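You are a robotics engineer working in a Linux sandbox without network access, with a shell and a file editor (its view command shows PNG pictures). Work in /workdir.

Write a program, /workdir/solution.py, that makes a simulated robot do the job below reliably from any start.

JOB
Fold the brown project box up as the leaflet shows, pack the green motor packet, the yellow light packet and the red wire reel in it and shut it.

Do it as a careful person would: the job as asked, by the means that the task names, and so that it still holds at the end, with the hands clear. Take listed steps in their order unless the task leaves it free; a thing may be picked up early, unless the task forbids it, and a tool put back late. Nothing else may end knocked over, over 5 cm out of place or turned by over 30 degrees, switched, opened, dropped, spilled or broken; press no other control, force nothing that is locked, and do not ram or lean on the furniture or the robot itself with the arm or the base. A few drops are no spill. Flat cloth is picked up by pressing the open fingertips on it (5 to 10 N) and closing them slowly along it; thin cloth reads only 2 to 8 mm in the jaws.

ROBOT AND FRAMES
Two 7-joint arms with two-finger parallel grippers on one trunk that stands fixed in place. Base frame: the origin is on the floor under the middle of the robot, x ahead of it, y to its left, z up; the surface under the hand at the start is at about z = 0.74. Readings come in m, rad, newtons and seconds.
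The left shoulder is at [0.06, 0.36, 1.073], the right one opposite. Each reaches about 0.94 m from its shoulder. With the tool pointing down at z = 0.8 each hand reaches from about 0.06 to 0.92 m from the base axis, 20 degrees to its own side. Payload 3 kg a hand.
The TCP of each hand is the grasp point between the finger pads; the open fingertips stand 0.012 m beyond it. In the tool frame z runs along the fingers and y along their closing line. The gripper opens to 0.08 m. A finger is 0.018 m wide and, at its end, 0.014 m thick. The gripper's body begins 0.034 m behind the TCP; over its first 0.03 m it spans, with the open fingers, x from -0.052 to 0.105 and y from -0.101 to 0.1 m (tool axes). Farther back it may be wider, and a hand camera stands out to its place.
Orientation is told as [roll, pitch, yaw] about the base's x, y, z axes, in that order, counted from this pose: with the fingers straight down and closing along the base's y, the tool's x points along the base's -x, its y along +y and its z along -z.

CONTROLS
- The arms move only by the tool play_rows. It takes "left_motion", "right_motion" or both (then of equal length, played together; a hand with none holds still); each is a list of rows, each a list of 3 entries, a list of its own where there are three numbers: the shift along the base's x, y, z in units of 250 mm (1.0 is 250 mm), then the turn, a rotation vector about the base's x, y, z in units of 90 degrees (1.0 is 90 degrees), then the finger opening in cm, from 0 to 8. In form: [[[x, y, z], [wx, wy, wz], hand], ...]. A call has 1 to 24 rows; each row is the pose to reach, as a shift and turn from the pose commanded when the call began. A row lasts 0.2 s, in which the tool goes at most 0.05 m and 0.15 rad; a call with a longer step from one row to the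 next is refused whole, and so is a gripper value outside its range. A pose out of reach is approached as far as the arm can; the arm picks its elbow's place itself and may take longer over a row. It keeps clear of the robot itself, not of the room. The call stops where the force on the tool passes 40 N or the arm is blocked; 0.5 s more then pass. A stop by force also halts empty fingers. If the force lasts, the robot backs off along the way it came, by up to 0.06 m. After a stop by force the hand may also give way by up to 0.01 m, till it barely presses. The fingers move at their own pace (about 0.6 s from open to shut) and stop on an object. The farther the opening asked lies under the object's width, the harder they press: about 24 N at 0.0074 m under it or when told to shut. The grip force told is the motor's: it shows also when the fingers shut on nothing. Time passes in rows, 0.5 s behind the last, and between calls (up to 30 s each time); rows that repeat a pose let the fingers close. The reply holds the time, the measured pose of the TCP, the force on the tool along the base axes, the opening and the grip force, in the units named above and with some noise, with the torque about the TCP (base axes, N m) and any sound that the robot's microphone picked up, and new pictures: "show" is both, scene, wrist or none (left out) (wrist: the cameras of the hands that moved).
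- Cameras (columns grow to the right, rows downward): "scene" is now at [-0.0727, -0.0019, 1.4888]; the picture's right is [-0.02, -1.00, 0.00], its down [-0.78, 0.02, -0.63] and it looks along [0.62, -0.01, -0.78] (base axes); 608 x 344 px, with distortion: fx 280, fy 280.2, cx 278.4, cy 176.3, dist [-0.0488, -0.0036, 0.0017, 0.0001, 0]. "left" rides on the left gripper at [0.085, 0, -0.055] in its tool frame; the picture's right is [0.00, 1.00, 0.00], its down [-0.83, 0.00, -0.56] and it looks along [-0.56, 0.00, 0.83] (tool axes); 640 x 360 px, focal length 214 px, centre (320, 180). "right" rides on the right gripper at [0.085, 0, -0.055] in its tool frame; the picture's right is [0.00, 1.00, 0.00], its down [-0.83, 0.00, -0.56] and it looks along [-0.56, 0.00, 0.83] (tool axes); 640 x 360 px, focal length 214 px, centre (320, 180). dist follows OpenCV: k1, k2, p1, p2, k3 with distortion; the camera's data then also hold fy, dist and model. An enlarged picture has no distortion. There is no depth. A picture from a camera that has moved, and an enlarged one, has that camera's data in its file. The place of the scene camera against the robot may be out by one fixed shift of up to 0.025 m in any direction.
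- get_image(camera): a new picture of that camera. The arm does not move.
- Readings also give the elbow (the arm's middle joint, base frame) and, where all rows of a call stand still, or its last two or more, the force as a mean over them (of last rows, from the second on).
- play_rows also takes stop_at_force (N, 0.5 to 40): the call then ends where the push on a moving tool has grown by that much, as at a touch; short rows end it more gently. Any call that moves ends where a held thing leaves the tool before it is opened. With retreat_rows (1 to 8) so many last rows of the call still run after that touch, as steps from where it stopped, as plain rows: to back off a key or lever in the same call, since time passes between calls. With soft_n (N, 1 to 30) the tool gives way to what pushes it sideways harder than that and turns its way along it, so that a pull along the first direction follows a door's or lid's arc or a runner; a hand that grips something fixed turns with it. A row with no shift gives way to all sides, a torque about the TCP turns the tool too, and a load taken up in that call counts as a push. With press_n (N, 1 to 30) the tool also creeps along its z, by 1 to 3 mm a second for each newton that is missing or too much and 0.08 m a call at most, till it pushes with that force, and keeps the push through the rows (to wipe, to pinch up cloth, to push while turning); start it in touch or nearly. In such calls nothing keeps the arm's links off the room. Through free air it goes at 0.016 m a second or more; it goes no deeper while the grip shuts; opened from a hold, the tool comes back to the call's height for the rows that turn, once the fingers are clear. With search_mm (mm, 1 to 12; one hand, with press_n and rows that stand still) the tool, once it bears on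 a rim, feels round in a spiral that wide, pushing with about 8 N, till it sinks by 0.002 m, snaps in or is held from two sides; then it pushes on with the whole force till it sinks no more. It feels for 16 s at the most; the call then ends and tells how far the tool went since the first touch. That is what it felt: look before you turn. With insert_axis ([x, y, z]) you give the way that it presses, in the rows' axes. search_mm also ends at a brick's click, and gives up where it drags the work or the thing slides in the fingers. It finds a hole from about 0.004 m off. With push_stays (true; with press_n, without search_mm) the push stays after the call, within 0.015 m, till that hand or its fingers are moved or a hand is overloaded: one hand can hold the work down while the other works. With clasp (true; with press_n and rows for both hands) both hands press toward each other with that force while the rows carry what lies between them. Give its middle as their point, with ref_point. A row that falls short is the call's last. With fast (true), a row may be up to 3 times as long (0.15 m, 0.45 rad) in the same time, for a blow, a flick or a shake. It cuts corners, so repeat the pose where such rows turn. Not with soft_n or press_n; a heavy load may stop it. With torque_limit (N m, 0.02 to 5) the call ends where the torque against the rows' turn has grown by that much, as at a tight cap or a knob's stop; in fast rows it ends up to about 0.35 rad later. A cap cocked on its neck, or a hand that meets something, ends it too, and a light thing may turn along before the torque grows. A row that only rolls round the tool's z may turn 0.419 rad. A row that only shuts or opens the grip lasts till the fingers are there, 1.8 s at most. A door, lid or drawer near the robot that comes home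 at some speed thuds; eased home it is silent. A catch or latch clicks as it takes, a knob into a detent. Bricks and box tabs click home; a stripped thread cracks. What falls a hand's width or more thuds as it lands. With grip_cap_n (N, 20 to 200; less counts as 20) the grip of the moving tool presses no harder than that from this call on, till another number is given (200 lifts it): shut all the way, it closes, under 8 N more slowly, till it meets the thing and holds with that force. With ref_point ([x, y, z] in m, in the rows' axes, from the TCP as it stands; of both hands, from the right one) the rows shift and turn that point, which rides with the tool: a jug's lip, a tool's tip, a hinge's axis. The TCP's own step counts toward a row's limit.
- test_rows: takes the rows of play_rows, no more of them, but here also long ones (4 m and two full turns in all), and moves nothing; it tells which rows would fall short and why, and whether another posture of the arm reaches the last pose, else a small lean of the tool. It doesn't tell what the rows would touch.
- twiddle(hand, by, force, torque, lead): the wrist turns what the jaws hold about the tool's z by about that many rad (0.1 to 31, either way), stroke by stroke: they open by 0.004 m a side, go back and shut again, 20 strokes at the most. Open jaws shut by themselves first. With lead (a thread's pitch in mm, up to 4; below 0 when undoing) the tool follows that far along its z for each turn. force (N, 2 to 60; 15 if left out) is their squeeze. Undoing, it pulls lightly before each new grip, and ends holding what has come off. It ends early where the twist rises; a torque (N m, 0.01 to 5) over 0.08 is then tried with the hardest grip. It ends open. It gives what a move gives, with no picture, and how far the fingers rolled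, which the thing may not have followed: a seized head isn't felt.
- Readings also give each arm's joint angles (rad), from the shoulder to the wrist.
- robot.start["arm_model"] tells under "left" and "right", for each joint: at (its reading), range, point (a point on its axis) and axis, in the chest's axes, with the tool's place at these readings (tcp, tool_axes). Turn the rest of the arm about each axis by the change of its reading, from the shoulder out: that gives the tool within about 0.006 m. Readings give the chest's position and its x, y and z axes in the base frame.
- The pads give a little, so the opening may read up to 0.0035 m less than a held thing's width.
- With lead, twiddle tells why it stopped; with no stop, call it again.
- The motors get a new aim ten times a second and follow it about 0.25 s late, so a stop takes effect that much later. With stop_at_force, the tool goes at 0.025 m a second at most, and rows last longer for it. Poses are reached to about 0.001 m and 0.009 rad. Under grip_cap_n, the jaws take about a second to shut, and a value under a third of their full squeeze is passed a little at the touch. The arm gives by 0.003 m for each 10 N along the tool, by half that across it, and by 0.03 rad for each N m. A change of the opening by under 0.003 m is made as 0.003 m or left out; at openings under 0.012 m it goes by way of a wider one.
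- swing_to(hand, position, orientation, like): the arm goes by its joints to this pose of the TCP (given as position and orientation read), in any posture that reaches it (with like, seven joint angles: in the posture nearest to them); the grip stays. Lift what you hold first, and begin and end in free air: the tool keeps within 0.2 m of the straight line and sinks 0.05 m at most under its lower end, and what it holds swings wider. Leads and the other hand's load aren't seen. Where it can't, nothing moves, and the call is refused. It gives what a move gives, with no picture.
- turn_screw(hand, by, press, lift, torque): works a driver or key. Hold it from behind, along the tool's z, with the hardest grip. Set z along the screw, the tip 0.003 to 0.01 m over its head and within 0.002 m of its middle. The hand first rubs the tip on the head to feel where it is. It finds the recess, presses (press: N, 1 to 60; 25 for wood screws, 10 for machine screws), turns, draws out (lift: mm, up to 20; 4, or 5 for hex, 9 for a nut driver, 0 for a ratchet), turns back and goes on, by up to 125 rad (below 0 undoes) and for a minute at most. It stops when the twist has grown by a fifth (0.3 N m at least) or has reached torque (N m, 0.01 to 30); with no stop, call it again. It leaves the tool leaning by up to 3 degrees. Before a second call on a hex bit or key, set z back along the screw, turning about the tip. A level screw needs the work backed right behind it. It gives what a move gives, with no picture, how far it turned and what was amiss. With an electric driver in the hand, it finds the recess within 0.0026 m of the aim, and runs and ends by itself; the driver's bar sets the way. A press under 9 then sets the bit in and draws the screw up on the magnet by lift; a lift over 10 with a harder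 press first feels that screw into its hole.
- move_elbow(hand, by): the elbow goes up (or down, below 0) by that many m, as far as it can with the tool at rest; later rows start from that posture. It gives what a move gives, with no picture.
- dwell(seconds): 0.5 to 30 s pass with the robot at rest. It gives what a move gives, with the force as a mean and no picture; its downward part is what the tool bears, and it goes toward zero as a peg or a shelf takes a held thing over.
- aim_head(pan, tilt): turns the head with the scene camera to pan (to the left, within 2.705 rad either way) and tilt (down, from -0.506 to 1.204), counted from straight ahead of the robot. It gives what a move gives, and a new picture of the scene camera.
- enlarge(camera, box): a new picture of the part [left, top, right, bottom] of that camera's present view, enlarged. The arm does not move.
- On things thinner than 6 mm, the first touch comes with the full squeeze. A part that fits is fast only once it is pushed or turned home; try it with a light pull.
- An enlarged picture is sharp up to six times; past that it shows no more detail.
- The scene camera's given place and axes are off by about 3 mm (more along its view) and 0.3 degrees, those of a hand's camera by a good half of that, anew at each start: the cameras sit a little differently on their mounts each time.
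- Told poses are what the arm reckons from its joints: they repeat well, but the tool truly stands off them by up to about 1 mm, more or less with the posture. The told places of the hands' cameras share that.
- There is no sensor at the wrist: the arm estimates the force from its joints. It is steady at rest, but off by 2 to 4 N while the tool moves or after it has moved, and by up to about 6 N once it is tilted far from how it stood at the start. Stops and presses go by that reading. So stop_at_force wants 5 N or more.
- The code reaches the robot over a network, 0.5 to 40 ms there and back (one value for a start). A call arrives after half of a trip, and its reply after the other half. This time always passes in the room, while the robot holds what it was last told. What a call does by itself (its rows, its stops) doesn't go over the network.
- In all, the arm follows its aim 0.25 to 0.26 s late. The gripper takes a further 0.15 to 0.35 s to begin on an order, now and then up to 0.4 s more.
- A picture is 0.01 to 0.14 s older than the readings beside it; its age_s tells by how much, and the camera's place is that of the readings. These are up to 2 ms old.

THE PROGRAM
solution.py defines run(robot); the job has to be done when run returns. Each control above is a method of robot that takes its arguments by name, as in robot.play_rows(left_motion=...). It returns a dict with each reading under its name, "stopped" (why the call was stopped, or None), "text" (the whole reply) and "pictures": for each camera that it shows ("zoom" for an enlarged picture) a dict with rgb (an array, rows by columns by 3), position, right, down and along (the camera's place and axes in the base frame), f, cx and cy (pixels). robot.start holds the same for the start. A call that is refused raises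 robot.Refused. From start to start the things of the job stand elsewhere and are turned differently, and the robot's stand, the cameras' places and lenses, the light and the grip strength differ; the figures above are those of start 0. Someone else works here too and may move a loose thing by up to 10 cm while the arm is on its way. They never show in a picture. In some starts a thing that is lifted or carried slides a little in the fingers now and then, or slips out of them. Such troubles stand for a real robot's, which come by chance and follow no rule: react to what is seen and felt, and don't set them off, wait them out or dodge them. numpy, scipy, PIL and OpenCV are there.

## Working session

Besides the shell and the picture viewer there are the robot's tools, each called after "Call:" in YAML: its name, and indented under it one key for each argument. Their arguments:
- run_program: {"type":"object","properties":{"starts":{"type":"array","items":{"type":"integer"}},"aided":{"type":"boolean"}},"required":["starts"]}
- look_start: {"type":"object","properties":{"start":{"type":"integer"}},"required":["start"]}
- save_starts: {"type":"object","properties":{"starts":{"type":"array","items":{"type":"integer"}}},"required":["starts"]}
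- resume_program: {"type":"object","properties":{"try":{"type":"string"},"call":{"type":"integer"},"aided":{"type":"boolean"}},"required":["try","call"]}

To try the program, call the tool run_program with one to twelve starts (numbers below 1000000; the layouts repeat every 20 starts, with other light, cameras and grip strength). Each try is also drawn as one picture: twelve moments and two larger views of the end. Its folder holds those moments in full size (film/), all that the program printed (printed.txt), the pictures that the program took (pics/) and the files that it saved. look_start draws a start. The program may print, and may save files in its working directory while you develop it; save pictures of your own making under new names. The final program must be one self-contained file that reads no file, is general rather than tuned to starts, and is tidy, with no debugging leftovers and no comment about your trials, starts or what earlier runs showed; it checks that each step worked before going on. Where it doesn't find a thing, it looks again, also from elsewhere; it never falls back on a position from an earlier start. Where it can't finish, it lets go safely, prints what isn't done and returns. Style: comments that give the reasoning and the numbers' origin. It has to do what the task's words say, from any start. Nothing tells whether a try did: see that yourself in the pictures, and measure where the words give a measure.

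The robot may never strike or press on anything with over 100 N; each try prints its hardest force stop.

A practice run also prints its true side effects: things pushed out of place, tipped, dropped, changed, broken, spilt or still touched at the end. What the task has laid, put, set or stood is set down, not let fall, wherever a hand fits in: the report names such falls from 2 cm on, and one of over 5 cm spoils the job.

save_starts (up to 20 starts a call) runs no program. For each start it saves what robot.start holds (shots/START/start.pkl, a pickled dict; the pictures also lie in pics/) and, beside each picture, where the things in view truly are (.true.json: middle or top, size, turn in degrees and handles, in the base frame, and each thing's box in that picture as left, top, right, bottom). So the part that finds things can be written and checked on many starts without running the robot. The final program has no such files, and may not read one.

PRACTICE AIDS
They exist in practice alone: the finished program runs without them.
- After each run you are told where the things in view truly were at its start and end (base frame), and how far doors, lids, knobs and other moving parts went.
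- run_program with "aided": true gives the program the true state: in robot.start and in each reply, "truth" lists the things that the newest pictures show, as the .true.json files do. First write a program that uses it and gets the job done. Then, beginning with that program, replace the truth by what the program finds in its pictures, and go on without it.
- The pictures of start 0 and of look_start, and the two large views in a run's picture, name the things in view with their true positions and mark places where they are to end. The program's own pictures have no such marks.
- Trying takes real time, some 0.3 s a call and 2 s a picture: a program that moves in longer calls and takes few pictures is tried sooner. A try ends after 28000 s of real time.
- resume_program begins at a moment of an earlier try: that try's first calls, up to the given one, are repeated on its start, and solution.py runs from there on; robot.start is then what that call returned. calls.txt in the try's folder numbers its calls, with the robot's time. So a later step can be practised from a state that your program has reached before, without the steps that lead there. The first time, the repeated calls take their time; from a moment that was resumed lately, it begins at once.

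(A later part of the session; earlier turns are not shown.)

```bash
cd /workdir; dev/lz 105 | tail -n +14 | head -60
```

```text
#371 t698     l -21,35,43 F-2,5,18 r 36,-61,51 F-4,0,2 BW88 Li74 Fp82 nW93 fW96 
#372 t699     l -21,35,41 F0,6,16 r 36,-64,52 F-4,-2,1 BW88 Li75 Fp74 nW93 fW96 
#373 t701     l -22,33,36 F-1,1,4 r 36,-153,71 F-4,0,0 BW91 Li79 Fp55 nW93 fW96 
#374 t702     l -22,34,36 F-1,0,3 r 36,-150,71 F-3,0,1 BW91 Li83 Fp45 nW93 fW96 
#375 t708     l -21,34,36 F-1,-1,4 r 36,-150,71 F-3,0,1 BW91 Li83 Fp45 nW93 fW96 
#376 t710     l -19,82,85 F0,0,2 r 34,-148,71 F-3,0,0 BW62 Li55 Fp45 nW93 fW96 
#377 t714     l -8,340,101 F1,0,2 r -28,-239,99 F-2,0,3 BW52 Li49 Fp45 nW93 fW96 
#378 t716     l 93,455,240 F1,-2,0 r -29,-239,99 F-1,1,2 BW52 Li49 Fp45 nW93 fW96 
#383 t723     l -9,340,100 F1,2,1 r -29,-239,99 F-1,1,2 BW52 Li49 Fp45 nW93 fW96 
#384 t723 look box 523,-52 y0.9 e[0.4 6. ] -1.1 sh0.71 mis3117 Li=87/49 | BW52 Li49 Fp45 nW93 fW96
#384 t723 PRINT While trying to shut the box: the box is not where it was.
#385 t725     l -9,340,110 F1,1,1 r -29,-239,99 F-1,2,2 BW52 Li49 Fp45 nW93 fW96 
#386 t727     l -9,340,110 F1,1,1 r -29,-239,110 F-1,0,1 BW52 Li49 Fp45 nW93 fW96 
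#387 t730     l -57,461,230 F-1,0,-1 r -85,-339,230 F-1,0,2 BW52 Li49 Fp45 nW93 fW96 
#391 t730 PRINT While trying to shut the box: the box is not to be seen.
#392 t733     l -56,460,240 F-1,2,1 r -84,-339,230 F-1,0,2 BW52 Li49 Fp45 nW93 fW96 
#393 t735     l -57,460,240 F-1,2,2 r -85,-339,239 F-3,0,2 BW52 Li49 Fp45 nW93 fW96 
#394 t736     l -57,460,230 F0,1,0 r -84,-340,229 F-3,0,2 BW52 Li49 Fp45 nW93 fW96 
#398 t736 PRINT While trying to shut the box: the box is not to be seen.
#399 t740     l -56,460,240 F-1,0,0 r -84,-340,229 F-3,1,2 BW52 Li49 Fp45 nW93 fW96 
#400 t742     l -56,460,240 F-1,0,0 r -84,-340,239 F-2,1,1 BW52 Li49 Fp45 nW93 fW96 
#401 t743     l -57,460,230 F-1,0,0 r -84,-340,229 F-2,0,2 BW52 Li49 Fp45 nW93 fW96 
#405 t743 PRINT While trying to shut the box: the box is not to be seen.
#406 t746     l -57,460,241 F0,0,1 r -84,-340,229 F-2,0,2 BW52 Li49 Fp45 nW93 fW96 
#407 t748     l -57,460,241 F0,0,1 r -84,-339,239 F-1,0,1 BW52 Li49 Fp45 nW93 fW96 
#408 t750     l -57,460,230 F2,0,0 r -84,-340,230 F-2,1,3 BW52 Li49 Fp45 nW93 fW96 
#412 t750 PRINT While trying to shut the box: the box is not to be seen.
#412 t750 PRINT Not done: shut the box.
#413 t753     l -57,460,240 F-1,0,2 r -84,-340,230 F-2,1,3 BW52 Li49 Fp45 nW93 fW96 
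#414 t755     l -57,460,240 F-1,0,2 r -84,-339,239 F-4,1,2 BW52 Li49 Fp45 nW93 fW96 
#415 t757     l -57,461,230 F0,-1,1 r -84,-340,230 F-2,1,2 BW52 Li49 Fp45 nW93 fW96 
#416 t757 FINAL box 523,-52 y0.9 e[0.4 6. ] -1.1 BW52 Li49 Fp45 nW93 fW96 [('38,-12,13', 0), ('-37,-13,12', 0), ('0,33,13', 0)]
```

```bash
cd /workdir && wc -l src/* && cat dev/build && ls runs | tail -8
```

```text
   96 src/a_base.py
   50 src/b_view.py
  141 src/c_model.py
  235 src/d_find.py
  162 src/e_arms.py
  193 src/f_bench.py
  411 src/g_fold.py
  302 src/h_job.py
 1590 total
#!/usr/bin/env python3
# build [final] [until=WORDS] [from=RUNDIR:WORDS] [v] [extra=FILE]
import sys, glob, re
o=dict((a.split('=',1)+[1])[:2] for a in sys.argv[1:])
s=''.join(open(f).read() for f in sorted(glob.glob('/workdir/src/?_*.py')))
if 'final' not in o:
    states=[]
    for spec in o.get('from','').split(',') if 'from' in o else []:
        run,frm=spec.split(':'); f=sorted(glob.glob('/workdir/runs/%s/state_*%s*.b64'%(run,frm.replace(' ','_'))))[0]; states.append((open(f).read(),frm)); print(f)
    s+='\n\nSTATES=%r\nUNTIL=%r\nVERBOSE=%r\n'%(states,o.get('until'),int(o.get('v',0)))+open('/workdir/dev/hook.py').read()
    if 'extra' in o: s+=open('/workdir/dev/'+o['extra']).read()
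compile(s,'solution.py','exec'); open('/workdir/solution.py','w').write(s); print(len(s.split('\n')),'lines')
098_start2007
099_start2007
100_start2007
101_start1021
102_start1021
103_start1021
104_start1021
105_start1021
```

```bash
cd /workdir && cat src/g_fold.py
```

```text
# ---------------------------------------------------------------- folding

END = {-1: 'near ', 1: 'far '}
CREEP = 11          # s; a crease that is kept bent goes on setting, with a time constant of 4 s


def outer_face(angle, radius):
    """(distance beyond the crease, height) of a point on the outside of a panel at this angle."""
    return radius * unit(angle) + 1.5 * unit(angle - 90) + [0, 1.5]


class Folder(Bench):
    """The leaflet's steps. Each looks at what it has done and tells whether that will do; where
    a crease only falls a little short, each further try is content with a little less."""

    def __init__(self, robot):
        super().__init__(robot)
        self.clear, self.scraped = None, False
        self.jammed = self.limp = False

    def skim(self, ways, number):
        """Takes the hands along ways(height), just over the table.

        A finger has to pass over that and still meet the card's 3 mm edge, and its height is only known
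        to 1 mm: so a further try goes higher if the last one was stopped, and else lower."""
        self.clear = np.clip(self.clear + (0.5 if self.scraped else -0.4), 0.1, 1.8) if number and self.clear else 0.9
        self.scraped = True
        self.arms.play(ways(self.clear))
        self.scraped = False

    def press_edge(self, hand, pose, length, number):
        """Slides the finger along the table onto a panel's edge till it lags by 4.4 mm: with these
        10 N the edge rises with it by friction. Returns how much farther out the edge was felt.

        pose(u, z) puts the lower edge of the finger's back u beyond the crease and z over the table."""
        outward, felt = pose(1, 0).p - pose(0, 0).p, 0.0
        self.skim(lambda low: {hand: [pose(length + u, low + z) for u, z in (
            (8, 6), (8, 3), (8, 1.5), (7, 0.7), (5, 0.3), (2, 0), (0, 0), (-2, 0), (-4, 0), (-6, 0))]}, number)
        for _ in range(3):
            excess = self.arms.lag(hand) @ outward - 4.4
            if abs(excess) < 0.9:
                break
            # A quarter of any push goes into the hand that holds the box.
            before, felt = felt, max(-5, felt + np.clip(excess / 0.75, -5, 5))
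            self.arms.move(hand, [pose(length - 6 + u, self.clear) for u in ((before + felt) / 2, felt)])
        return felt

    def fold_side(self, end, number):
        name = END[end] + 'side'
        self.hold('left', 0, 112, 22)

        def pose(u, z):
            return self.box.pose(end * (89 + u), 28, z, 90, ly=-15, ref=(-end * BACK, -HALF))
        self.arms.travel(62, right=pose(50, 14))
        if self.angles.get(name, 0) < 12:
            # A first lift by the edge leaves a gap under it. The finger keeps its pressure as the arm
            # is stiffer upward than sideways: it cuts the arc by up to 9.5 mm.
            felt = self.press_edge('right', pose, 42, number)
            self.arms.move('right', [pose(42 * cosd(a) - cut + felt, 0.4 + 40 * sind(a)) for a, cut in (
                (3, 6), (7, 6.5), (12, 7.5), (18, 8.5), (25, 9.5), (32, 9.5), (40, 8.5), (46, 7.5))]
                + [pose(44 + felt, 25), pose(48 + max(felt, 0), 12)])
            self.follow()
        # The finger goes into that gap and pushes the side over by its face, 10 mm below the edge.
        # The ears' roots meet the floor at 145 degrees. An aim of 164 presses on with 15 N, which
        # gains the 148 that leave the side upright, and bends the ears back a little. Drawn in for
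        # the near side, the arm stands 2 mm lower, which is worth 4 degrees.
        self.arms.move('right', [pose(*row) for row in ((47, 4.5), (44, 2.5), (39, 2.5), (36, 3.5))]
                       + [pose(42 * cosd(a) - 4, 42 * sind(a) - 8.6) for a in (25, 37, 50, 62)] + [pose(7, 31.4)]
                       + [pose(*outer_face(a, 32)) for a in (95, 110, 125, 138, 148, 154, 160, 162 + 2 * end)])
        self.arms.wait(CREEP)
        self.arms.move('right', [pose(*outer_face(a, 32)) for a in (120, 95)] + [pose(25, 34), pose(35, 60)])
        self.step_aside('right')
        self.angles.update({END[end] + 'front ear': -12, END[end] + 'back ear': -12})
        self.look(name)
        return self.angles[name] > 84 - 2 * number

    def fold_ear(self, end, wall, number):
        """wall: -1 for the front, 1 for the back."""
        name, hand = END[end] + ('front ear' if wall < 0 else 'back ear'), 'right' if wall < 0 else 'left'
        if wall < 0:
            self.hold('left', 0, 112, 22)
        else:
            self.hold_front()

        def push(a, radius, o=20, off=0):
            """The outer finger on the outside of the ear, `radius` from its crease. Pushed low, the
            ear doesn't take its side along."""
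            clear = 1.5 + off + BACK / 2 * abs(cosd(a)) + HALF * abs(sind(a))
            x, y = [91, 53] + radius * unit(a + 90) + clear * unit(a)
            return self.box.pose(end * (x - BACK / 2 - o / 2), wall * y, 7, ACROSS[hand], o)

        def inner(x, y, z, o):
            """The inner finger's pad at x."""
            return self.box.pose(end * (x + o / 2), wall * y, z, ACROSS[hand], o)
        if wall < 0 and self.angles[END[end] + 'side'] > 90:
            # A side that leans inward would run the ear's tip into a slot of the floor: it is eased back.
            self.arms.travel(62, **{hand: inner(74, 20, 30, 50)})
            self.arms.move(hand, [inner(x, 20, 30, 50) for x in (80, 84, 87, 90, 90, 90, 80, 74)])
            self.angles[END[end] + 'side'] = 88
        # While the tip crosses that slot, the finger slides toward the crease, so that its friction draws the side out.
        self.arms.travel(62, **{hand: push(0, 42, 50, 30)})
        self.arms.move(hand, [push(*row) for row in (
            (0, 42, 50, 12), (0, 42, 50), (15, 45, 44), (30, 46, 36), (45, 44.5, 28), (60, 41), (78, 36.5), (90, 33.5),
            (102, 30.5), (114, 33), (128, 38), (100, 38))])
        # Then the fingers slide on astride the side and pinch the ear toward it, to 155 degrees.
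        self.arms.move(hand, [inner(*row) for row in (
            (30, 75, 12, 20), (35, 102, 20, 40), (58, 104, 24, 56), (58, 85, 24, 56), (58, 65, 24, 56),
            (56, 45, 24, 56), (60, 26, 24, 50), (66, 25, 24, 36), (70, 25, 24, 20), (70, 25, 24, 20))])
        self.arms.wait(6)
        # They leave along the ear's own arc, so as not to drag the side out of true.
        self.arms.move(hand, [inner(*row) for row in (
            (60, 28, 24, 30), (50, 45, 24, 41), (48, 70, 24, 46), (48, 70, 60, 46))])
        self.step_aside(hand)
        self.angles[name] = 90
        self.look(name)
        return self.angles[name] > 78 - 4 * number

    def raise_front_wall(self, number):
        """The front wall, its top and the inner wall rise as one flap, 88 mm long."""
        self.hold('left', 0, 30, 17)

        def pose(u, z, roll=0):
            return self.box.pose(0, -56.6 - u, z, 0, ly=-roll, ref=(0, BACK))
        if self.angles.get('front wall', 0) < 7:
            self.arms.travel(62, right=pose(96.4, 14))
            felt = self.press_edge('right', pose, 88.4, number)
            # The hand rolls back as fast as the things on the table allow, so that the edge lies on the finger's back.
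            self.arms.move('right', [
                pose((83 + felt + a / 16) * cosd(a), 0.4 + 84.4 * sind(a), min(1.8 * a, 11 + a / 2.5))
                for a in (2, 4, 7, 11, 15, 20, 26, 32, 38, 43)])
            self.arms.wait(4)
            self.arms.move('right', [pose(84, 48, 20), pose(100, 45, 12)])
            self.step_aside('right')
            self.angles['front wall'] = 10
            self.look('front wall')
            # The second push takes the edge 10 mm up the finger's back. It would crumple a flap that lies lower.
            if self.angles['front wall'] < 7:
                return False
        self.arms.travel(62, right=pose(96.4, 14))
        # The ears don't stop this wall, and past upright it would wedge the sides apart.
        self.arms.move('right', [pose(94, 4), pose(92.5, 2.4), pose(85.5, 1.9), pose(82.5, 2.4)] + [
            pose(*radius * unit(a), min(a / 1.5, 12 + a / 4)) for a, radius in (
                (5, 81), (12, 80), (20, 79), (30, 77), (42, 74), (54, 71), (66, 68), (78, 66), (90, 64))])
        self.arms.wait(6)
        self.arms.move('right', [pose(45, 60, 28), pose(80, 55, 20)])
        self.step_aside('right')
        self.angles.update({'wall top': 10, 'inner wall': 0})
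        self.look('front wall')
        return self.angles['front wall'] > 35

    def roll_front_wall(self, number):
        """Rolls the inner wall over the ears and presses its two tabs into the floor's slots."""
        self.hold('left', 0, 82, 28)

        def leading(y, z, back=BACK):
            return self.box.pose(0, y, z, 0, 40, ly=-22, ref=(0, 20 + back))

        def curled(wall, curl):
            """On the inner wall, 29 mm out, where the wall top takes 0.56 of the curl."""
            u, z = 43 * unit(wall) + 6.9 * unit(wall + 0.56 * curl) + outer_face(wall + curl, 29)
            return leading(-56.6 - u, z)

        def astride(o, z, roll=0, out=0):
            """The outer pad on the upright front wall, which is 9 thick, or so far `out` from there."""
            return self.box.pose(0, -58.6 - out, z - o * sind(roll), 0, o, ly=-roll, ref=(0, -max(o, 9) / 2))

        def bearing(o, z):
            """As astride, but leaning along the wall, so that the gripper's body is 37 mm over the fingertips."""
            return self.box.pose(4, -58.6, z, 0, o, lx=22, ref=(HALF, -max(o, 9) / 2))
        if self.angles['wall top'] + self.angles['inner wall'] < 60:
            # The leading finger's tip takes the inner wall down into the box.
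            wide = 40
            self.arms.travel(70, right=moved(curled(30, 10), y=-15))
            self.arms.move('right', [curled(*row) for row in (
                (30, 10), (45, 12), (60, 14), (72, 16), (82, 20), (88, 30), (90, 45), (90, 58))]
                + [leading(y, z, 0) for y, z in ((-27, 59), (-24, 54), (-23, 49), (-23, 44), (-24, 39), (-26, 34))])
        else:
            # A wall that has been rolled before reaches less far, and the trailing finger has to set it upright.
            wide = 28
            self.arms.travel(75, right=astride(40, 57, 35, 45))
            self.arms.move('right', [astride(40, 57, 35, out) for out in (35, 25, 17, 10, 5, 2)]
                           + [astride(wide, 54, 35)] * 4
                           + [astride(wide, *row) for row in ((49, 32), (44, 29), (39, 26), (34, 22))])
        self.angles.update({'front wall': 90, 'wall top': 70, 'inner wall': 90})
        # The other hand has to make room for this one to come upright.
        self.release(back=100)
        # The tabs are longer than the wall is high: the fingers drag the inner wall up as they close.
        self.arms.move('right', [astride(min(o, wide), *row) for o, *row in (
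            (40, 29, 16), (40, 23, 9), (37, 17, 3), (36, 10), (32, 7), (26, 7), (26, 7), (21, 9), (21, 9), (17, 11),
            (17, 11), (14, 13), (14, 13), (14, 14), (14, 14))], pinching=True)
        # The tabs now stand on the floor, short of their slots, and let go they would spring past them. So the body
        # bears on the wall top with some 12 N while a pinch draws them over the slots, and then presses them home.
        for _ in range(3):
            self.arms.move('right', [bearing(14, z) for z in (15, 13, 11.5, 10, 8.5, 7, 7)], pinching=True)
            self.arms.move('right', [bearing(0, 7)] * 6, pinching=True)
            self.arms.move('right', [bearing(14, 7)] * 6, pinching=True)
            self.arms.move('right', [bearing(14, z) for z in (6, 4.5, 3, 1.5, 0, 0, 0)], pinching=True)
            self.arms.move('right', [bearing(14, z) for z in (5, 10, 15)], pinching=True)
            if self.arms.clicks >= 2:
                break
        opened = bearing(14, 15)._replace(o=70)
        self.arms.move('right', [opened] * 4 + [moved(opened, z=50)], pinching=True)
        if self.arms.clicks < 2:
            raise Upset('the tabs have not clicked home')
        self.angles.update({'front wall': 90, 'wall top': 88, 'inner wall': 91})
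        self.angles.update({end + name: 90 for end in END.values() for name in ('side', 'front ear')})
        self.locked = {name for name in self.angles if 'back' not in name}
        return True

    def raise_back_wall(self, number):
        """The back wall, the lid and its flap rise as one, 180 mm long."""
        self.hold_front()

        def pose(u, z, roll=0):
            return self.box.pose(0, 56.6 + u, z, 0, ly=roll, ref=(0, -BACK))

        def under(wall, lid, press=0):
            """The flap's edge lies 12 mm up the finger's back, which is pressed into it by `press`."""
            slope = wall + lid
            roll = np.clip(0.6 * (slope - 6), 0, 33)
            edge = 43 * unit(wall) + outer_face(slope, 137.7 + felt - press)
            return pose(*edge - 12 * unit(max(slope, 90 - roll)), roll)
        wall, lid, felt = self.angles.get('back wall', 0), self.angles.get('lid', 0), 0
        if wall + lid < 6:
            self.arms.travel(62, left=pose(188.7, 14))
            felt = self.press_edge('left', pose, 180.7, number)
            self.arms.move('left', [pose((175.2 + felt) * cosd(a), 0.4 + 176 * sind(a), max(0, a - 12) / 2)
                                    for a in (1, 2, 4, 7, 11, 15, 20, 26, 32)])
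            self.arms.wait(4)
            self.arms.move('left', [pose(165, 80, 10), pose(182, 60, 6), pose(192, 30), pose(192, 10)])
            self.follow()
            wall, lid = 0, 6
        else:
            self.arms.travel(190, left=under(wall, lid, -25))
        # The card doesn't slide on the finger, so the finger's path decides which crease bends. Left
        # to itself, the lid's crease would take half as much as the wall's.
        self.arms.move('left', [under(wall, lid, press) for press in (-8, -2, 1, 3)]
                       + [under(wall + t * (85 - wall), lid + 6 + 30 * t, 3 - 3 * t) for t in np.linspace(0, 1, 14)])
        self.arms.wait(6)
        self.arms.move('left', [under(85 - 45 * t, lid + 36 - 30 * t) for t in (0.25, 0.5, 0.75, 1, 1.2)])
        self.step_aside('left')
        self.angles.update({'back wall': 47, 'lid': 20})
        self.look('lid', 'back wall')
        return self.angles['back wall'] > 36 - 2 * number

    def riding(self, name, angles, point, turn, o, tilt=0):
        """The pose of a hand that lies along the flat lid with its fingertips' middle at `point`, closes
        across it and points at its crease, and is then folded up with that panel."""
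        R, t = folded({**self.angles, **angles})[name]
        return Pose(self.box.place(R @ point + t),
                    self.box.R @ R @ about('x', -90) @ about('y', tilt) @ about('z', turn) @ DOWN, o)

    def fold_wing(self, end, number):
        """The wings don't guide themselves into the box, so they have to stay past upright."""
        name = END[end] + 'wing'
        self.hold_front()
        wall, lid, wing = (self.angles.get(crease, 0) for crease in ('back wall', 'lid', name))
        upright = np.clip((90 - wall - lid) / 25, 0.2, 1)

        def gripping(a, o, back=0):
            point = [end * (106 + back * sind(22)), 162 + back * cosd(22), 1.5]
            return self.riding(name, {name: a}, point, 90 * end - 90, o, 22 * end)

        def pinch(u, z, drawn=1, back=0):
            """The front pad's corner u beyond the crease and z over the lid's back, the rear pad's behind
            the lid, which is `drawn` upright. The hand leans out by 33 degrees, so that it clears the flap."""
            across = np.clip(min(u + 28, 2 * u + 42), 0, 42)
            roll, o = np.degrees(np.arctan2(across / cosd(33), z)), np.hypot(across / cosd(33), z)
            x, y = [84.7 + u - across / 2, 179] + HALF * cosd(roll) * unit(-33) + back * unit(57)
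            q, full = (self.riding('lid', {'back wall': wall + 16 * share, 'lid': lid + 9 * share},
                                   [end * x, y, z / 2 - HALF * sind(roll)], end * roll - 180, o, 33 * end)
                       for share in (min(drawn, upright), upright))
            return q._replace(R=full.R)
        if end < 0:
            # Here the hand points along the forearm, where the wrist may flip, unless the elbow is low.
            self.step_aside('left')
            self.arms.call('move_elbow', hand='left', by=1.22 - self.arms.readings['left_elbow'][2])
        beside = self.box.pose(end * 140, 200, 125, -90, 50)
        self.arms.travel(70, left=beside)
        if wing < 40:
            # The lid gives way to a push, but not to a twist.
            self.arms.move('left', [gripping(wing, 50, back) for back in (45, 20, 0)] + [gripping(wing, 0)])
            self.arms.move('left', [gripping(a, 0) for a in np.linspace(wing, 102, 15)], pinching=True)
            self.arms.wait(4)
            self.arms.move('left', [gripping(a, 0) for a in (88, 74, 60)], pinching=True)
            self.arms.move('left', [gripping(60, 26, back) for back in (0, 0, 0, 15, 45)], pinching=True)
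        # The flap is in the way of more, so a pinch has to do the rest. A push on the wing's face would draw the
        # lid off the rear finger: till past upright the pad pushes the wing's edge, 36 mm out. As that doesn't
        # slide on it, the pad follows its arc; else it would drag the box along.
        self.arms.move('left', [pinch(30, 35, -0.5, back) for back in (45, 20, 0)]
                       + [pinch(30, 35, drawn) for drawn in (0, 0.5, 1)])
        path = [(18, 35.3), (10.5, 38.7), (4, 40.2), (-3, 40.3), (-9, 38.8), (-13.5, 35.7), (-16.5, 31), (-18, 25),
                (-19.5, 18), (-21, 9.5 - number / 2)]
        self.arms.move('left', [pinch(*row) for row in finer(path, 2) + path[-1:] * 3], pinching=True)
        self.arms.wait(CREEP)
        # The pad leaves well outside that arc: a crease keeps up to 10 degrees that it is dragged back by.
        self.arms.move('left', [pinch(*row) for row in (
            (-19.5, 18), (-18, 28), (-15, 38), (-8, 44), (8, 46), (20, 44), (20, 44, 0), (20, 44, -0.5),
            (20, 44, -0.5, 45))] + [beside], pinching=True)
        self.step_aside('left')
        self.angles[name] = 96
        self.look('lid', 'back wall', name)
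        # Seen from the robot, the far wing seems to stand some 3 degrees farther in than it does.
        return self.angles[name] > 91.5 + 1.5 * end - 1.5 * number

    def fold_flap(self, number):
        """The flap springs halfway back: against the front wall, that spring will keep the lid shut."""
        self.hold_front()
        wall, flap = self.angles['back wall'], self.angles.get('flap', 0)
        # The lid is drawn back to 40 degrees meanwhile, so that the hand needn't lean so far.
        back = max(wall + self.angles['lid'] - 40, 0)

        def gripping(share, o, rest, out=0):
            """The flap is bent by that share of the way from its angle at `rest` to 94 degrees."""
            return self.riding('flap', {'back wall': wall - share * back, 'flap': rest + share * (94 - rest)},
                               [0, 213 + out, 1.5], 0, o)
        self.arms.travel(190, left=gripping(0, 50, flap, 45))
        self.arms.move('left', [gripping(0, 50, flap, 20), gripping(0, 50, flap), gripping(0, 0, flap)])
        self.arms.move('left', [gripping(share, 0, flap) for share in np.linspace(0, 1, 15)], pinching=True)
        self.arms.wait(CREEP)
        self.arms.move('left', [gripping(share, 0, 55) for share in np.linspace(1, 0, 7)], pinching=True)
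        self.arms.move('left', [gripping(0, 30, 55, out) for out in (0, 0, 0, 15, 45)], pinching=True)
        self.step_aside('left', high=190)
        self.angles['flap'] = 55
        self.look('lid', 'back wall', 'flap')
        return self.angles['flap'] > 40

    def tuck_in(self):
        """The left hand brings the lid down while the right one tucks the flap in."""
        def span(a, radius, wall=91, roll=37):
            """The leading finger's pad so far up the lid, which is shut at a = 180. On a steep lid its back touches."""
            back = BACK * (a + roll < 180)
            y, z = [56.7, 0] + 43 * unit(wall) + outer_face(a, radius + back)
            return self.box.pose(-22, y, z, 0, 62, ly=roll, ref=(0, -31 - back))

        def clamp(a, roll=37, gap=0):
            """As span, with the trailing finger on the back wall, which the lid's spring would push out."""
            return span(a, (0.5 + gap - 62 * cosd(roll) - 1.5 * sind(a)) / cosd(a), roll=roll)

        def coming(y, z):
            return self.box.pose(-22, y, z, 0, 62, ly=35, ref=(0, -31 - BACK))

        def tuck(y, z):
            return self.box.pose(36, y, z, 90, 80, ly=-25, ref=(0, HALF))
        self.release()
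        self.step_aside(*SIDE)
        self.hold_front(-55.5, -45)
        self.arms.travel(100, left=coming(215, 100))
        self.jammed = True
        if self.limp:
            # A lid that has been down before would give way with the back wall still leaning out, and the wings
            # would come down on the ears. So it is first pushed close to its crease.
            self.arms.move('left', [moved(span(95, 20, 45), y=15)] + [span(*row) for row in finer([
                (95, 20, 45), (118, 20, 65), (140, 22, 83), (147, 26, 91), (147, 42, 91), (147, 56.3, 91)], 3)])
        else:
            # The finger only slides down the lid: the other way, its friction would tip the box from under the right hand.
            self.arms.move('left', [coming(*row) for row in finer([(170, 100), (130, 108), (100, 122), (75, 128)], 3)]
                           + [span(*row) for row in ((100, 70), (110, 65), (118, 61), (124, 59), (130, 58), (135, 57),
                                                     (139, 56.5), (143, 56.3), (147, 56.3))])
        if np.linalg.norm(self.arms.lag('left')) > 6:
            raise Upset('something holds the lid up')
        self.jammed, self.limp = False, True
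        self.arms.wait(5)
        # So steep a lid would slide away under the finger, and the box with it. Flatter, its flap would meet the
        # right hand. So it goes on down just as that leaves.
        self.follow()
        self.held, q = None, self.arms.aim['right']
        self.arms.play({'left': [span(a, 56.3) for a in (147, 148, 150)] + [clamp(153), clamp(155)],
                        'right': [moved(q, y=y, z=z) for y, z in ((0, 2), (0, 5), (-2, 9), (-14, 13), (-45, 25))]})
        self.angles.update({'back wall': 91, 'lid': 62})
        self.arms.move('right', [tuck(-100, 90)])
        self.look()
        # Whatever the box has slid by, the finger stays where it is on the lid: it would only drag that along.
        gap = np.clip((self.arms.aim['left'].p - clamp(155).p) @ self.box.R[:, 1], 0, 16)
        # The fingertips bend the flap in till its edge is past the front wall, and go down with it. Their push closes
        # some 0.6 of the gap again.
        self.arms.play({'left': [clamp(155, gap=gap)], 'right': [tuck(-70, 92), tuck(-58, 90)]})
        path = finer([(155, -58, 84, 0), (155, -56, 77, 0), (155, -50, 72, 0.2), (156, -44, 68, 0.4),
                      (157, -40.5, 65, 0.6), (160, -39.5, 60, 0.6), (163, -39.5, 56, 0.6), (167, -41, 55, 0.6),
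                      (170, -44, 55, 0.6)], 3)
        self.arms.play({'left': [clamp(row[0], gap=gap) for row in path],
                        'right': [tuck(y + share * gap, z) for _, y, z, share in path]})
        self.arms.move('right', [tuck(-52, 56), tuck(-64, 58), tuck(-144, 75)])
        self.arms.move('left', [clamp(*row, gap) for row in ((172, 35), (174, 32), (175, 30))])
        self.arms.wait(6)
        q = self.arms.aim['left']
        # The hand leaves backward, so that a lid that springs open doesn't push the box off it.
        self.arms.move('left', [moved(q, y=y, z=z) for y, z in ((2, 1), (6, 4), (20, 9), (36, 20), (45, 50))])
        self.step_aside(*SIDE)
        self.angles.update({'back wall': 87, 'lid': 87, 'flap': 90})
        self.look('lid')

    def shut(self, number):
        if self.jammed:
            # What stops the lid so early is a wing that has come down on a side.
            for end in END:
                self.fold_wing(end, number)
        if self.angles['lid'] < 76:
            self.tuck_in()
        if self.angles['lid'] < 76:
            raise Upset('the lid has sprung open')
        # Nothing stops the lid at the rim, so the fingers press on its edge and the wall top at once.
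        q = self.box.pose(0, -47, 0, 90, 80)
        self.arms.travel(75, right=moved(q, z=70))
        self.arms.move('right', [moved(q, z=z) for z in (62, 56, 52, 49, 47, 45, 43, 42)])
        self.arms.wait(CREEP)
        self.arms.move('right', [moved(q, z=z) for z in (44, 47, 52, 70)])
        self.step_aside('right')
        self.look('lid')
        return self.angles['lid'] > 86 - number
```

```bash
cd /workdir && cat src/h_job.py
```

```text
# ---------------------------------------------------------------- the job

SWEEP = 262         # the turning blank reaches 207 from its middle, a packet 35 from its own; 20 to spare
# The fingertips' heights. A thing may slip out, and must then fall by less than 50 mm.
GRIP = 4            # over the underside of a thing that they hold
LOW = 46            # for carrying over the other things, which are 20 high, however far it slides
OVER_WALL = 53      # for carrying over the walls, which are 45.5 high


class Job(Folder):
    def __init__(self, robot):
        super().__init__(robot)
        self.top = self.edge = self.room = self.work = None
        self.load = None                # (hand, the thing that it holds, its pose where it took it)
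        self.sag = 0.0                  # how far that has slid down in the fingers

    def inside(self, point):
        return np.all(abs(self.box.local(point)[:2]) < [89, 56])

    def floor(self, point):
        """The height of what a thing lies on there: the box's floor, its front flap while that is flat, or the table."""
        x, y, _ = self.box.local(point)
        return 3.0 * (abs(x) < 89 and (-56 if self.locked else -145) < y < 56)

    def sightings(self, item):
        """(picture, where to seek in it, how far): where the thing last was, then all over the table,
        and at last through the hands' cameras, which see round what may hide it."""
        if item in self.found:
            near = self.found[item].frame.c
            yield self.close_up(near[None], 140), near, 220
        self.stand_back()
        middle = self.box.point(0, MIDDLE)
        for near in (middle + [x, y, 0] for x in (0, 250, -200) for y in (0, 300, -300)):
            yield self.close_up(near[None], 190), near, 300
        for x, y in ((450, 400), (520, 300), (520, 170)):
            self.arms.travel(230, **{hand: hovering(hand, x, y, 230) for hand in SIDE})
            views = [self.picture(hand) for hand in SIDE]
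            self.stand_back()
            yield from ((view, middle, 450) for view in views)

    def spot(self, item):
        for view, near, within in self.sightings(item):
            found = find_item(view, item, near, within, self.floor(near))
            if found:
                self.found[item] = found
                return found
        raise Upset(f'the {item.name} is not to be seen')

    def survey(self, number):
        self.find_box()
        self.calibrate()
        self.top = TopView(self.picture('scene'))
        self.edge, self.room = self.top.room(self.box, [self.spot(item).frame.c for item in ITEMS])
        # The hands reach out to these lines round the blank, whose floor has to lie well on the table.
        lines = np.vstack([[0, MIDDLE] + 245 * unit(np.linspace(-40, 50, 12)).T]
                          + [np.linspace((-60, y), (110, y), 12) for y in (-270, 330)])
        places = self.top.xy[(self.top.xy[..., 0] > self.edge + 120) & (abs(self.top.xy[..., 1] + 50) < 100)]
        room = self.room[tuple(np.moveaxis(self.top.cell(places[:, None] + lines), -1, 0))].min(1)
        # From the arm model: the wrists' places for the near wing, the far wing and the near side, and
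        # how far from its shoulder a wrist has to be for the arm neither to meet itself nor to be stretched.
        near_wing, far_wing, near_side = (np.linalg.norm(places + wrist - SHOULDER * [1, side], axis=1)
                                          for wrist, side in (((-210, 235), 1), ((225, 190), 1), ((-155, -32), -1)))
        wanting = np.maximum([300 - near_wing, far_wing - 735, 320 - near_side, 8 - room, 25 - room], 0)
        # All else being equal, both arms work most at ease round x = 525 and y = -50.
        cost = [3, 3, 2, 6, 1] @ wanting + np.linalg.norm((places - [525, -50]) * [0.2, 0.1], axis=1)
        self.work = Frame(*places[cost.argmin()], 0)
        return True

    def out_of_the_way(self, xy, spare=0):
        """Whether these places are clear of the blank as it slides to its work place and turns."""
        return np.all([np.linalg.norm(xy - frame.point(0, MIDDLE)[:2], axis=-1) > SWEEP + spare
                       for frame in (self.box, self.work)], 0)

    def at_hand(self, xy, spare=0):
        """Whether these places are out of the way and on the right hand's side of the front wall."""
        return self.out_of_the_way(xy, spare) & (xy[..., 1] < self.work.c[1] - 80 - spare)

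    def free_place(self, item, hand, allowed):
        """The allowed place on the table nearest to the thing where that hand can set it down."""
        xy = self.top.xy
        cost = np.linalg.norm(xy - self.found[item].frame.c[:2], axis=2) + 1000 * ~allowed
        # The hand needs more room behind a thing than beside it: the leaflet stands high.
        cost += 20 * np.maximum(50 - np.minimum(self.room, np.roll(self.room, -20, 0)), 0)
        cost += 20 * np.maximum(self.edge + 45 - xy[..., 0], 0)
        # Pointing down, a hand reaches from 370 to 750 mm from its shoulder with ease, and best in between.
        off = abs(np.linalg.norm(xy - SHOULDER * [1, SIDE[hand]], axis=2) - 560)
        cost += 20 * np.maximum(off - 190, 0) + 3 * np.maximum(off - 140, 0)
        for other in set(ITEMS) - {item}:
            cost += 20 * np.maximum(90 - np.linalg.norm(xy - self.found[other].frame.c[:2], axis=2), 0)
        return xy[np.unravel_index(cost.argmin(), cost.shape)]

    def lower(self, hand, q):
        """Goes straight down onto q, feeling its way. Returns by how much it was stopped short."""
        height = self.arms.aim[hand].p[2] - q.p[2]
        way = [moved(q, z=z) for z in np.linspace(height, 0, 2 + int(height / 5))[1:]]
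        touched = self.arms.move(hand, way, stop_at_force=8)
        return self.arms.pose(hand).p[2] - q.p[2] if touched else 0

    def grip(self, item, hand, number):
        """Takes the thing across its width, low down: it may slide by 10 mm and still be held."""
        self.stand_back(OTHER[hand])
        found = self.spot(item)

        def over(z):
            # Of the two ways round, the one is taken that has the camera away from the other hand.
            turn = wrap(2 * found.frame.yaw, ACROSS[hand]) / 2 if found.size[0] > found.size[1] else ACROSS[hand]
            opening = found.size[1] + (9 if self.inside(found.frame.c) else 22 - 3 * number)
            return Frame(*found.frame.c[:2], turn).pose(0, 0, self.floor(found.frame.c) + z, 0, opening)
        # Someone may move the thing while the hand is on its way, so it looks till nothing has changed.
        for _ in range(4):
            if np.linalg.norm(found.frame.c[:2] - SHOULDER * [1, SIDE[hand]]) > 820:
                raise Upset(f'the {item.name} is out of reach')
            self.arms.travel(70, **{hand: over(62)})
            seen, before = find_item(self.picture(hand), item, found.frame.c, 150, self.floor(found.frame.c)), found
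            if not seen:
                self.stand_back(hand)
            found = self.found[item] = seen or self.spot(item)
            if np.linalg.norm(found.frame.c - before.frame.c) < 12:
                break
        else:
            raise Upset(f'the {item.name} does not lie still')
        self.arms.travel(55, **{hand: over(55 if self.inside(found.frame.c) else found.size[2] + 8)})
        if self.lower(hand, over(GRIP)) > 4:
            raise Upset(f'the fingers came down on the {item.name}')
        for _ in range(2):
            self.arms.move(hand, [self.arms.aim[hand]._replace(o=0)])
        if not -6 < self.arms.pose(hand).o - found.size[1] < 4:
            raise Upset(f'the fingers missed the {item.name}')
        self.load, self.sag = (hand, item, self.arms.aim[hand]), 0.0

    def lift_over_wall(self, x):
        """Takes the load over the front wall at that X, in stages: up to it, just onto it, and astride it.

        A thing that has slid would catch on the wall and drag the box along, so it is carried higher by as
        much. The camera looks down on it aslant, and sees its lettering move by 3/4 of that."""
        hand, item, q = self.load
        before, solid, high = self.picture(hand), item_solid(*self.found[item], self.floor(q.p)), LOW
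        for y in (-8, 12, 32):
            self.arms.travel(high, **{hand: self.box.pose(x, y - 58.6 - item.size[0] / 2, OVER_WALL + self.sag,
                                                          ACROSS[hand])})
            self.sag = min(drift(before, self.picture(hand), solid) * 4 / 3, 14)
            high = OVER_WALL + self.sag
            if self.sag > 10:
                raise Upset(f'the {item.name} is slipping out of the fingers')

    def set_down(self, q, high):
        """Takes the load to q, with the fingertips `high` over the table, lets go of it there and rises."""
        hand, high = self.load[0], high + self.sag
        self.arms.travel(high, **{hand: moved(q, z=TABLE + high - q.p[2])})
        # A thing that has slid touches early, but by less than the fingers' hold on it.
        if self.lower(hand, moved(q, z=-0.5)) > 16:
            raise Upset('something is in the way')
        self.unload()
        q = self.arms.aim[hand]._replace(o=self.arms.pose(hand).o + 7)
        self.arms.move(hand, [q])
        self.arms.move(hand, [q] + [moved(q, z=z) for z in (5, 20, 55)])

    def unload(self):
        """The thing is to be sought under the hand from now on."""
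        (hand, item, _), self.load = self.load, None
        self.found[item] = self.found[item]._replace(frame=Frame(*self.arms.pose(hand).p[:2], 0))

    def let_go(self):
        """What a hand still holds is first put back where it was taken; it may well hang lower by now."""
        if self.load and self.arms.pose(self.load[0]).o > 10:
            with suppress(Upset):
                self.set_down(self.load[2], OVER_WALL + 2)
        if self.load:
            self.unload()
        super().let_go()

    def put_aside(self, item, hand, allowed, number):
        self.grip(item, hand, number)
        place = self.free_place(item, hand, allowed)
        self.set_down(Frame(*place, 0).pose(0, 0, GRIP, ACROSS[hand] / 2), LOW)

    def nearer_hand(self, item):
        return 'left' if self.found[item].frame.c[1] > self.box.point(0, MIDDLE)[1] else 'right'

    def make_room(self, number):
        for item in ITEMS:
            if not self.out_of_the_way(self.spot(item).frame.c[:2]):
                self.put_aside(item, self.nearer_hand(item), self.out_of_the_way(self.top.xy, 10), number)
        self.stand_back()
        return all(self.out_of_the_way(self.spot(item).frame.c[:2]) for item in ITEMS)

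    def turn_blank(self, number):
        """Turns and slides the blank to its work place, squeezed between the backs of two fingers."""
        def hands(slid, turned, x, z):
            yaw = (1 - turned) * self.box.yaw
            middle = slid * self.work.point(0, MIDDLE) + (1 - slid) * self.box.point(0, MIDDLE)
            frame = Frame(*(middle - MIDDLE * about('z', yaw)[:, 1])[:2], yaw)
            return {hand: frame.pose(side * way * (x + BACK), 25 + 10 * side, z, ACROSS[hand],
                                     ly=12 * side, ref=(0, HALF * side)) for hand, side in SIDE.items()}

        def eased(steps):
            """Shares from 0 to 1 that set off and end gently, so that the arms keep in step."""
            return (1 - cosd(np.linspace(0, 180, 3 + int(steps))[1:])) / 2

        def ways(rows):
            return {hand: [hands(*row)[hand] for row in rows] for hand in SIDE}
        self.look()
        way = 1 if self.box.yaw > 0 else -1
        self.arms.travel(90, **hands(0, 0, 143, 20))
        self.look()
        # The sides' edges lie at 131.5. Pressed in by 3.5 mm each and raised a little, they don't slip.
        self.skim(lambda low: ways([(0, 0, 143, 8), (0, 0, 143, 3), (0, 0, 139, low + 1)]
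                                   + [(0, 0, x, low) for x in (135, 132, 130, 128)]), number)
        # It slides first, so that the corners sweep where there is room.
        distance = np.linalg.norm(self.box.point(0, MIDDLE) - self.work.point(0, MIDDLE))
        self.arms.play(ways([(0, 0, 128, 2), (0, 0, 128, 4)] + [(share, 0, 128, 4) for share in eased(distance / 10)]))
        self.arms.play(ways([(1, share, 128, 4) for share in eased(abs(self.box.yaw) / 5)]))
        self.arms.play(ways([(1, 1, x, z) for x, z in ((128, 2.5), (128, 1.5), (132, 1.5), (138, 2.5), (138, 70))]))
        self.box = self.work
        self.step_aside(*SIDE)
        self.look()
        return abs(self.box.yaw) < 7 and np.linalg.norm(self.box.c - self.work.c) < 12 + 4 * number

    def bring_round(self, number):
        """Once the lid is up it bars the left hand's way, so all things go to the right one's side while the
        blank is flat. Only near the blank do both hands reach: they pass a thing on by way of its front flap."""
        self.release()
        self.stand_back()
        for item in ITEMS:
            if not self.at_hand(self.spot(item).frame.c[:2]):
                if self.nearer_hand(item) == 'left':
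                    self.grip(item, 'left', number)
                    self.set_down(self.box.pose(0, -105, 3 + GRIP, ACROSS['left']), LOW)
                self.put_aside(item, 'right', self.at_hand(self.top.xy, 10), number)
                self.stand_back('right')
        done = all(self.at_hand(self.spot(item).frame.c[:2]) for item in ITEMS)
        self.step_aside(*SIDE)
        self.look()
        return done

    def with_room(self, step, number):
        """Someone may have put a thing in the right hand's way, so that is seen to before any further try."""
        return (number == 0 or self.bring_round(0)) and step(number)

    def packed(self, item, slack):
        """Whether the thing lies flat in its slot."""
        self.step_aside('right')
        self.look()
        frame, size = self.spot(item)
        return size == item.size and np.linalg.norm(frame.c - self.box.point(*item.slot)) < slack

    def pack(self, item, number):
        self.release()
        if not self.packed(item, 7 + 3 * number):
            self.grip(item, 'right', number)
            if not self.inside(self.load[2].p):
                self.lift_over_wall(item.slot[0])
            self.arms.travel(OVER_WALL + self.sag, right=self.box.pose(*item.slot, OVER_WALL + self.sag, 90))
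            self.look()
            self.set_down(self.box.pose(*item.slot, 3 + GRIP, 90), OVER_WALL)
            return self.packed(item, 7 + 3 * number)
        return True

    def check_packing(self, number):
        return all(self.inside(self.spot(item).frame.c) or self.pack(item, number) for item in ITEMS)

    def steps(self):
        """(what, step, the creases that it moves), in the leaflet's order."""
        yield 'find the blank and the things', self.survey
        yield 'clear the table round the blank', self.make_room
        yield 'turn the blank', self.turn_blank
        yield 'bring the things round to the right', self.bring_round
        for end in (1, -1):
            side = END[end] + 'side'
            yield f'fold the {side}', partial(self.with_room, partial(self.fold_side, end)), side
        for end in END:
            side, ear = END[end] + 'side', END[end] + 'front ear'
            yield f'fold the {ear}', partial(self.with_room, partial(self.fold_ear, end, -1)), side, ear
        yield 'raise the front wall', partial(self.with_room, self.raise_front_wall), 'front wall', 'wall top'
        yield 'lock the front wall', self.roll_front_wall, 'front wall', 'wall top', 'inner wall'
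        for end in END:
            ear = END[end] + 'back ear'
            yield f'fold the {ear}', partial(self.fold_ear, end, 1), ear
        yield 'raise the back wall', self.raise_back_wall, 'lid', 'back wall'
        for end in END:
            yield f'fold the {END[end]}wing', partial(self.fold_wing, end), 'lid', 'back wall', END[end] + 'wing'
        yield 'fold the flap', self.fold_flap, 'lid', 'back wall', 'flap'
        for item in ITEMS:
            yield f'pack the {item.name}', partial(self.pack, item)
        yield 'see that all is packed', self.check_packing
        yield 'shut the box', self.shut, 'lid', 'back wall'


def run(robot):
    job = Job(robot)
    steps = list(job.steps())
    try:
        while steps:
            job.attempt(*steps[0])
            steps.pop(0)
    except GiveUp:
        print('Not done: ' + '; '.join(step[0] for step in steps) + '.')
        job.let_go()
    try:
        job.stand_back()
    except Upset as trouble:
        print(f'The hands could not stand back: {trouble}.')
```

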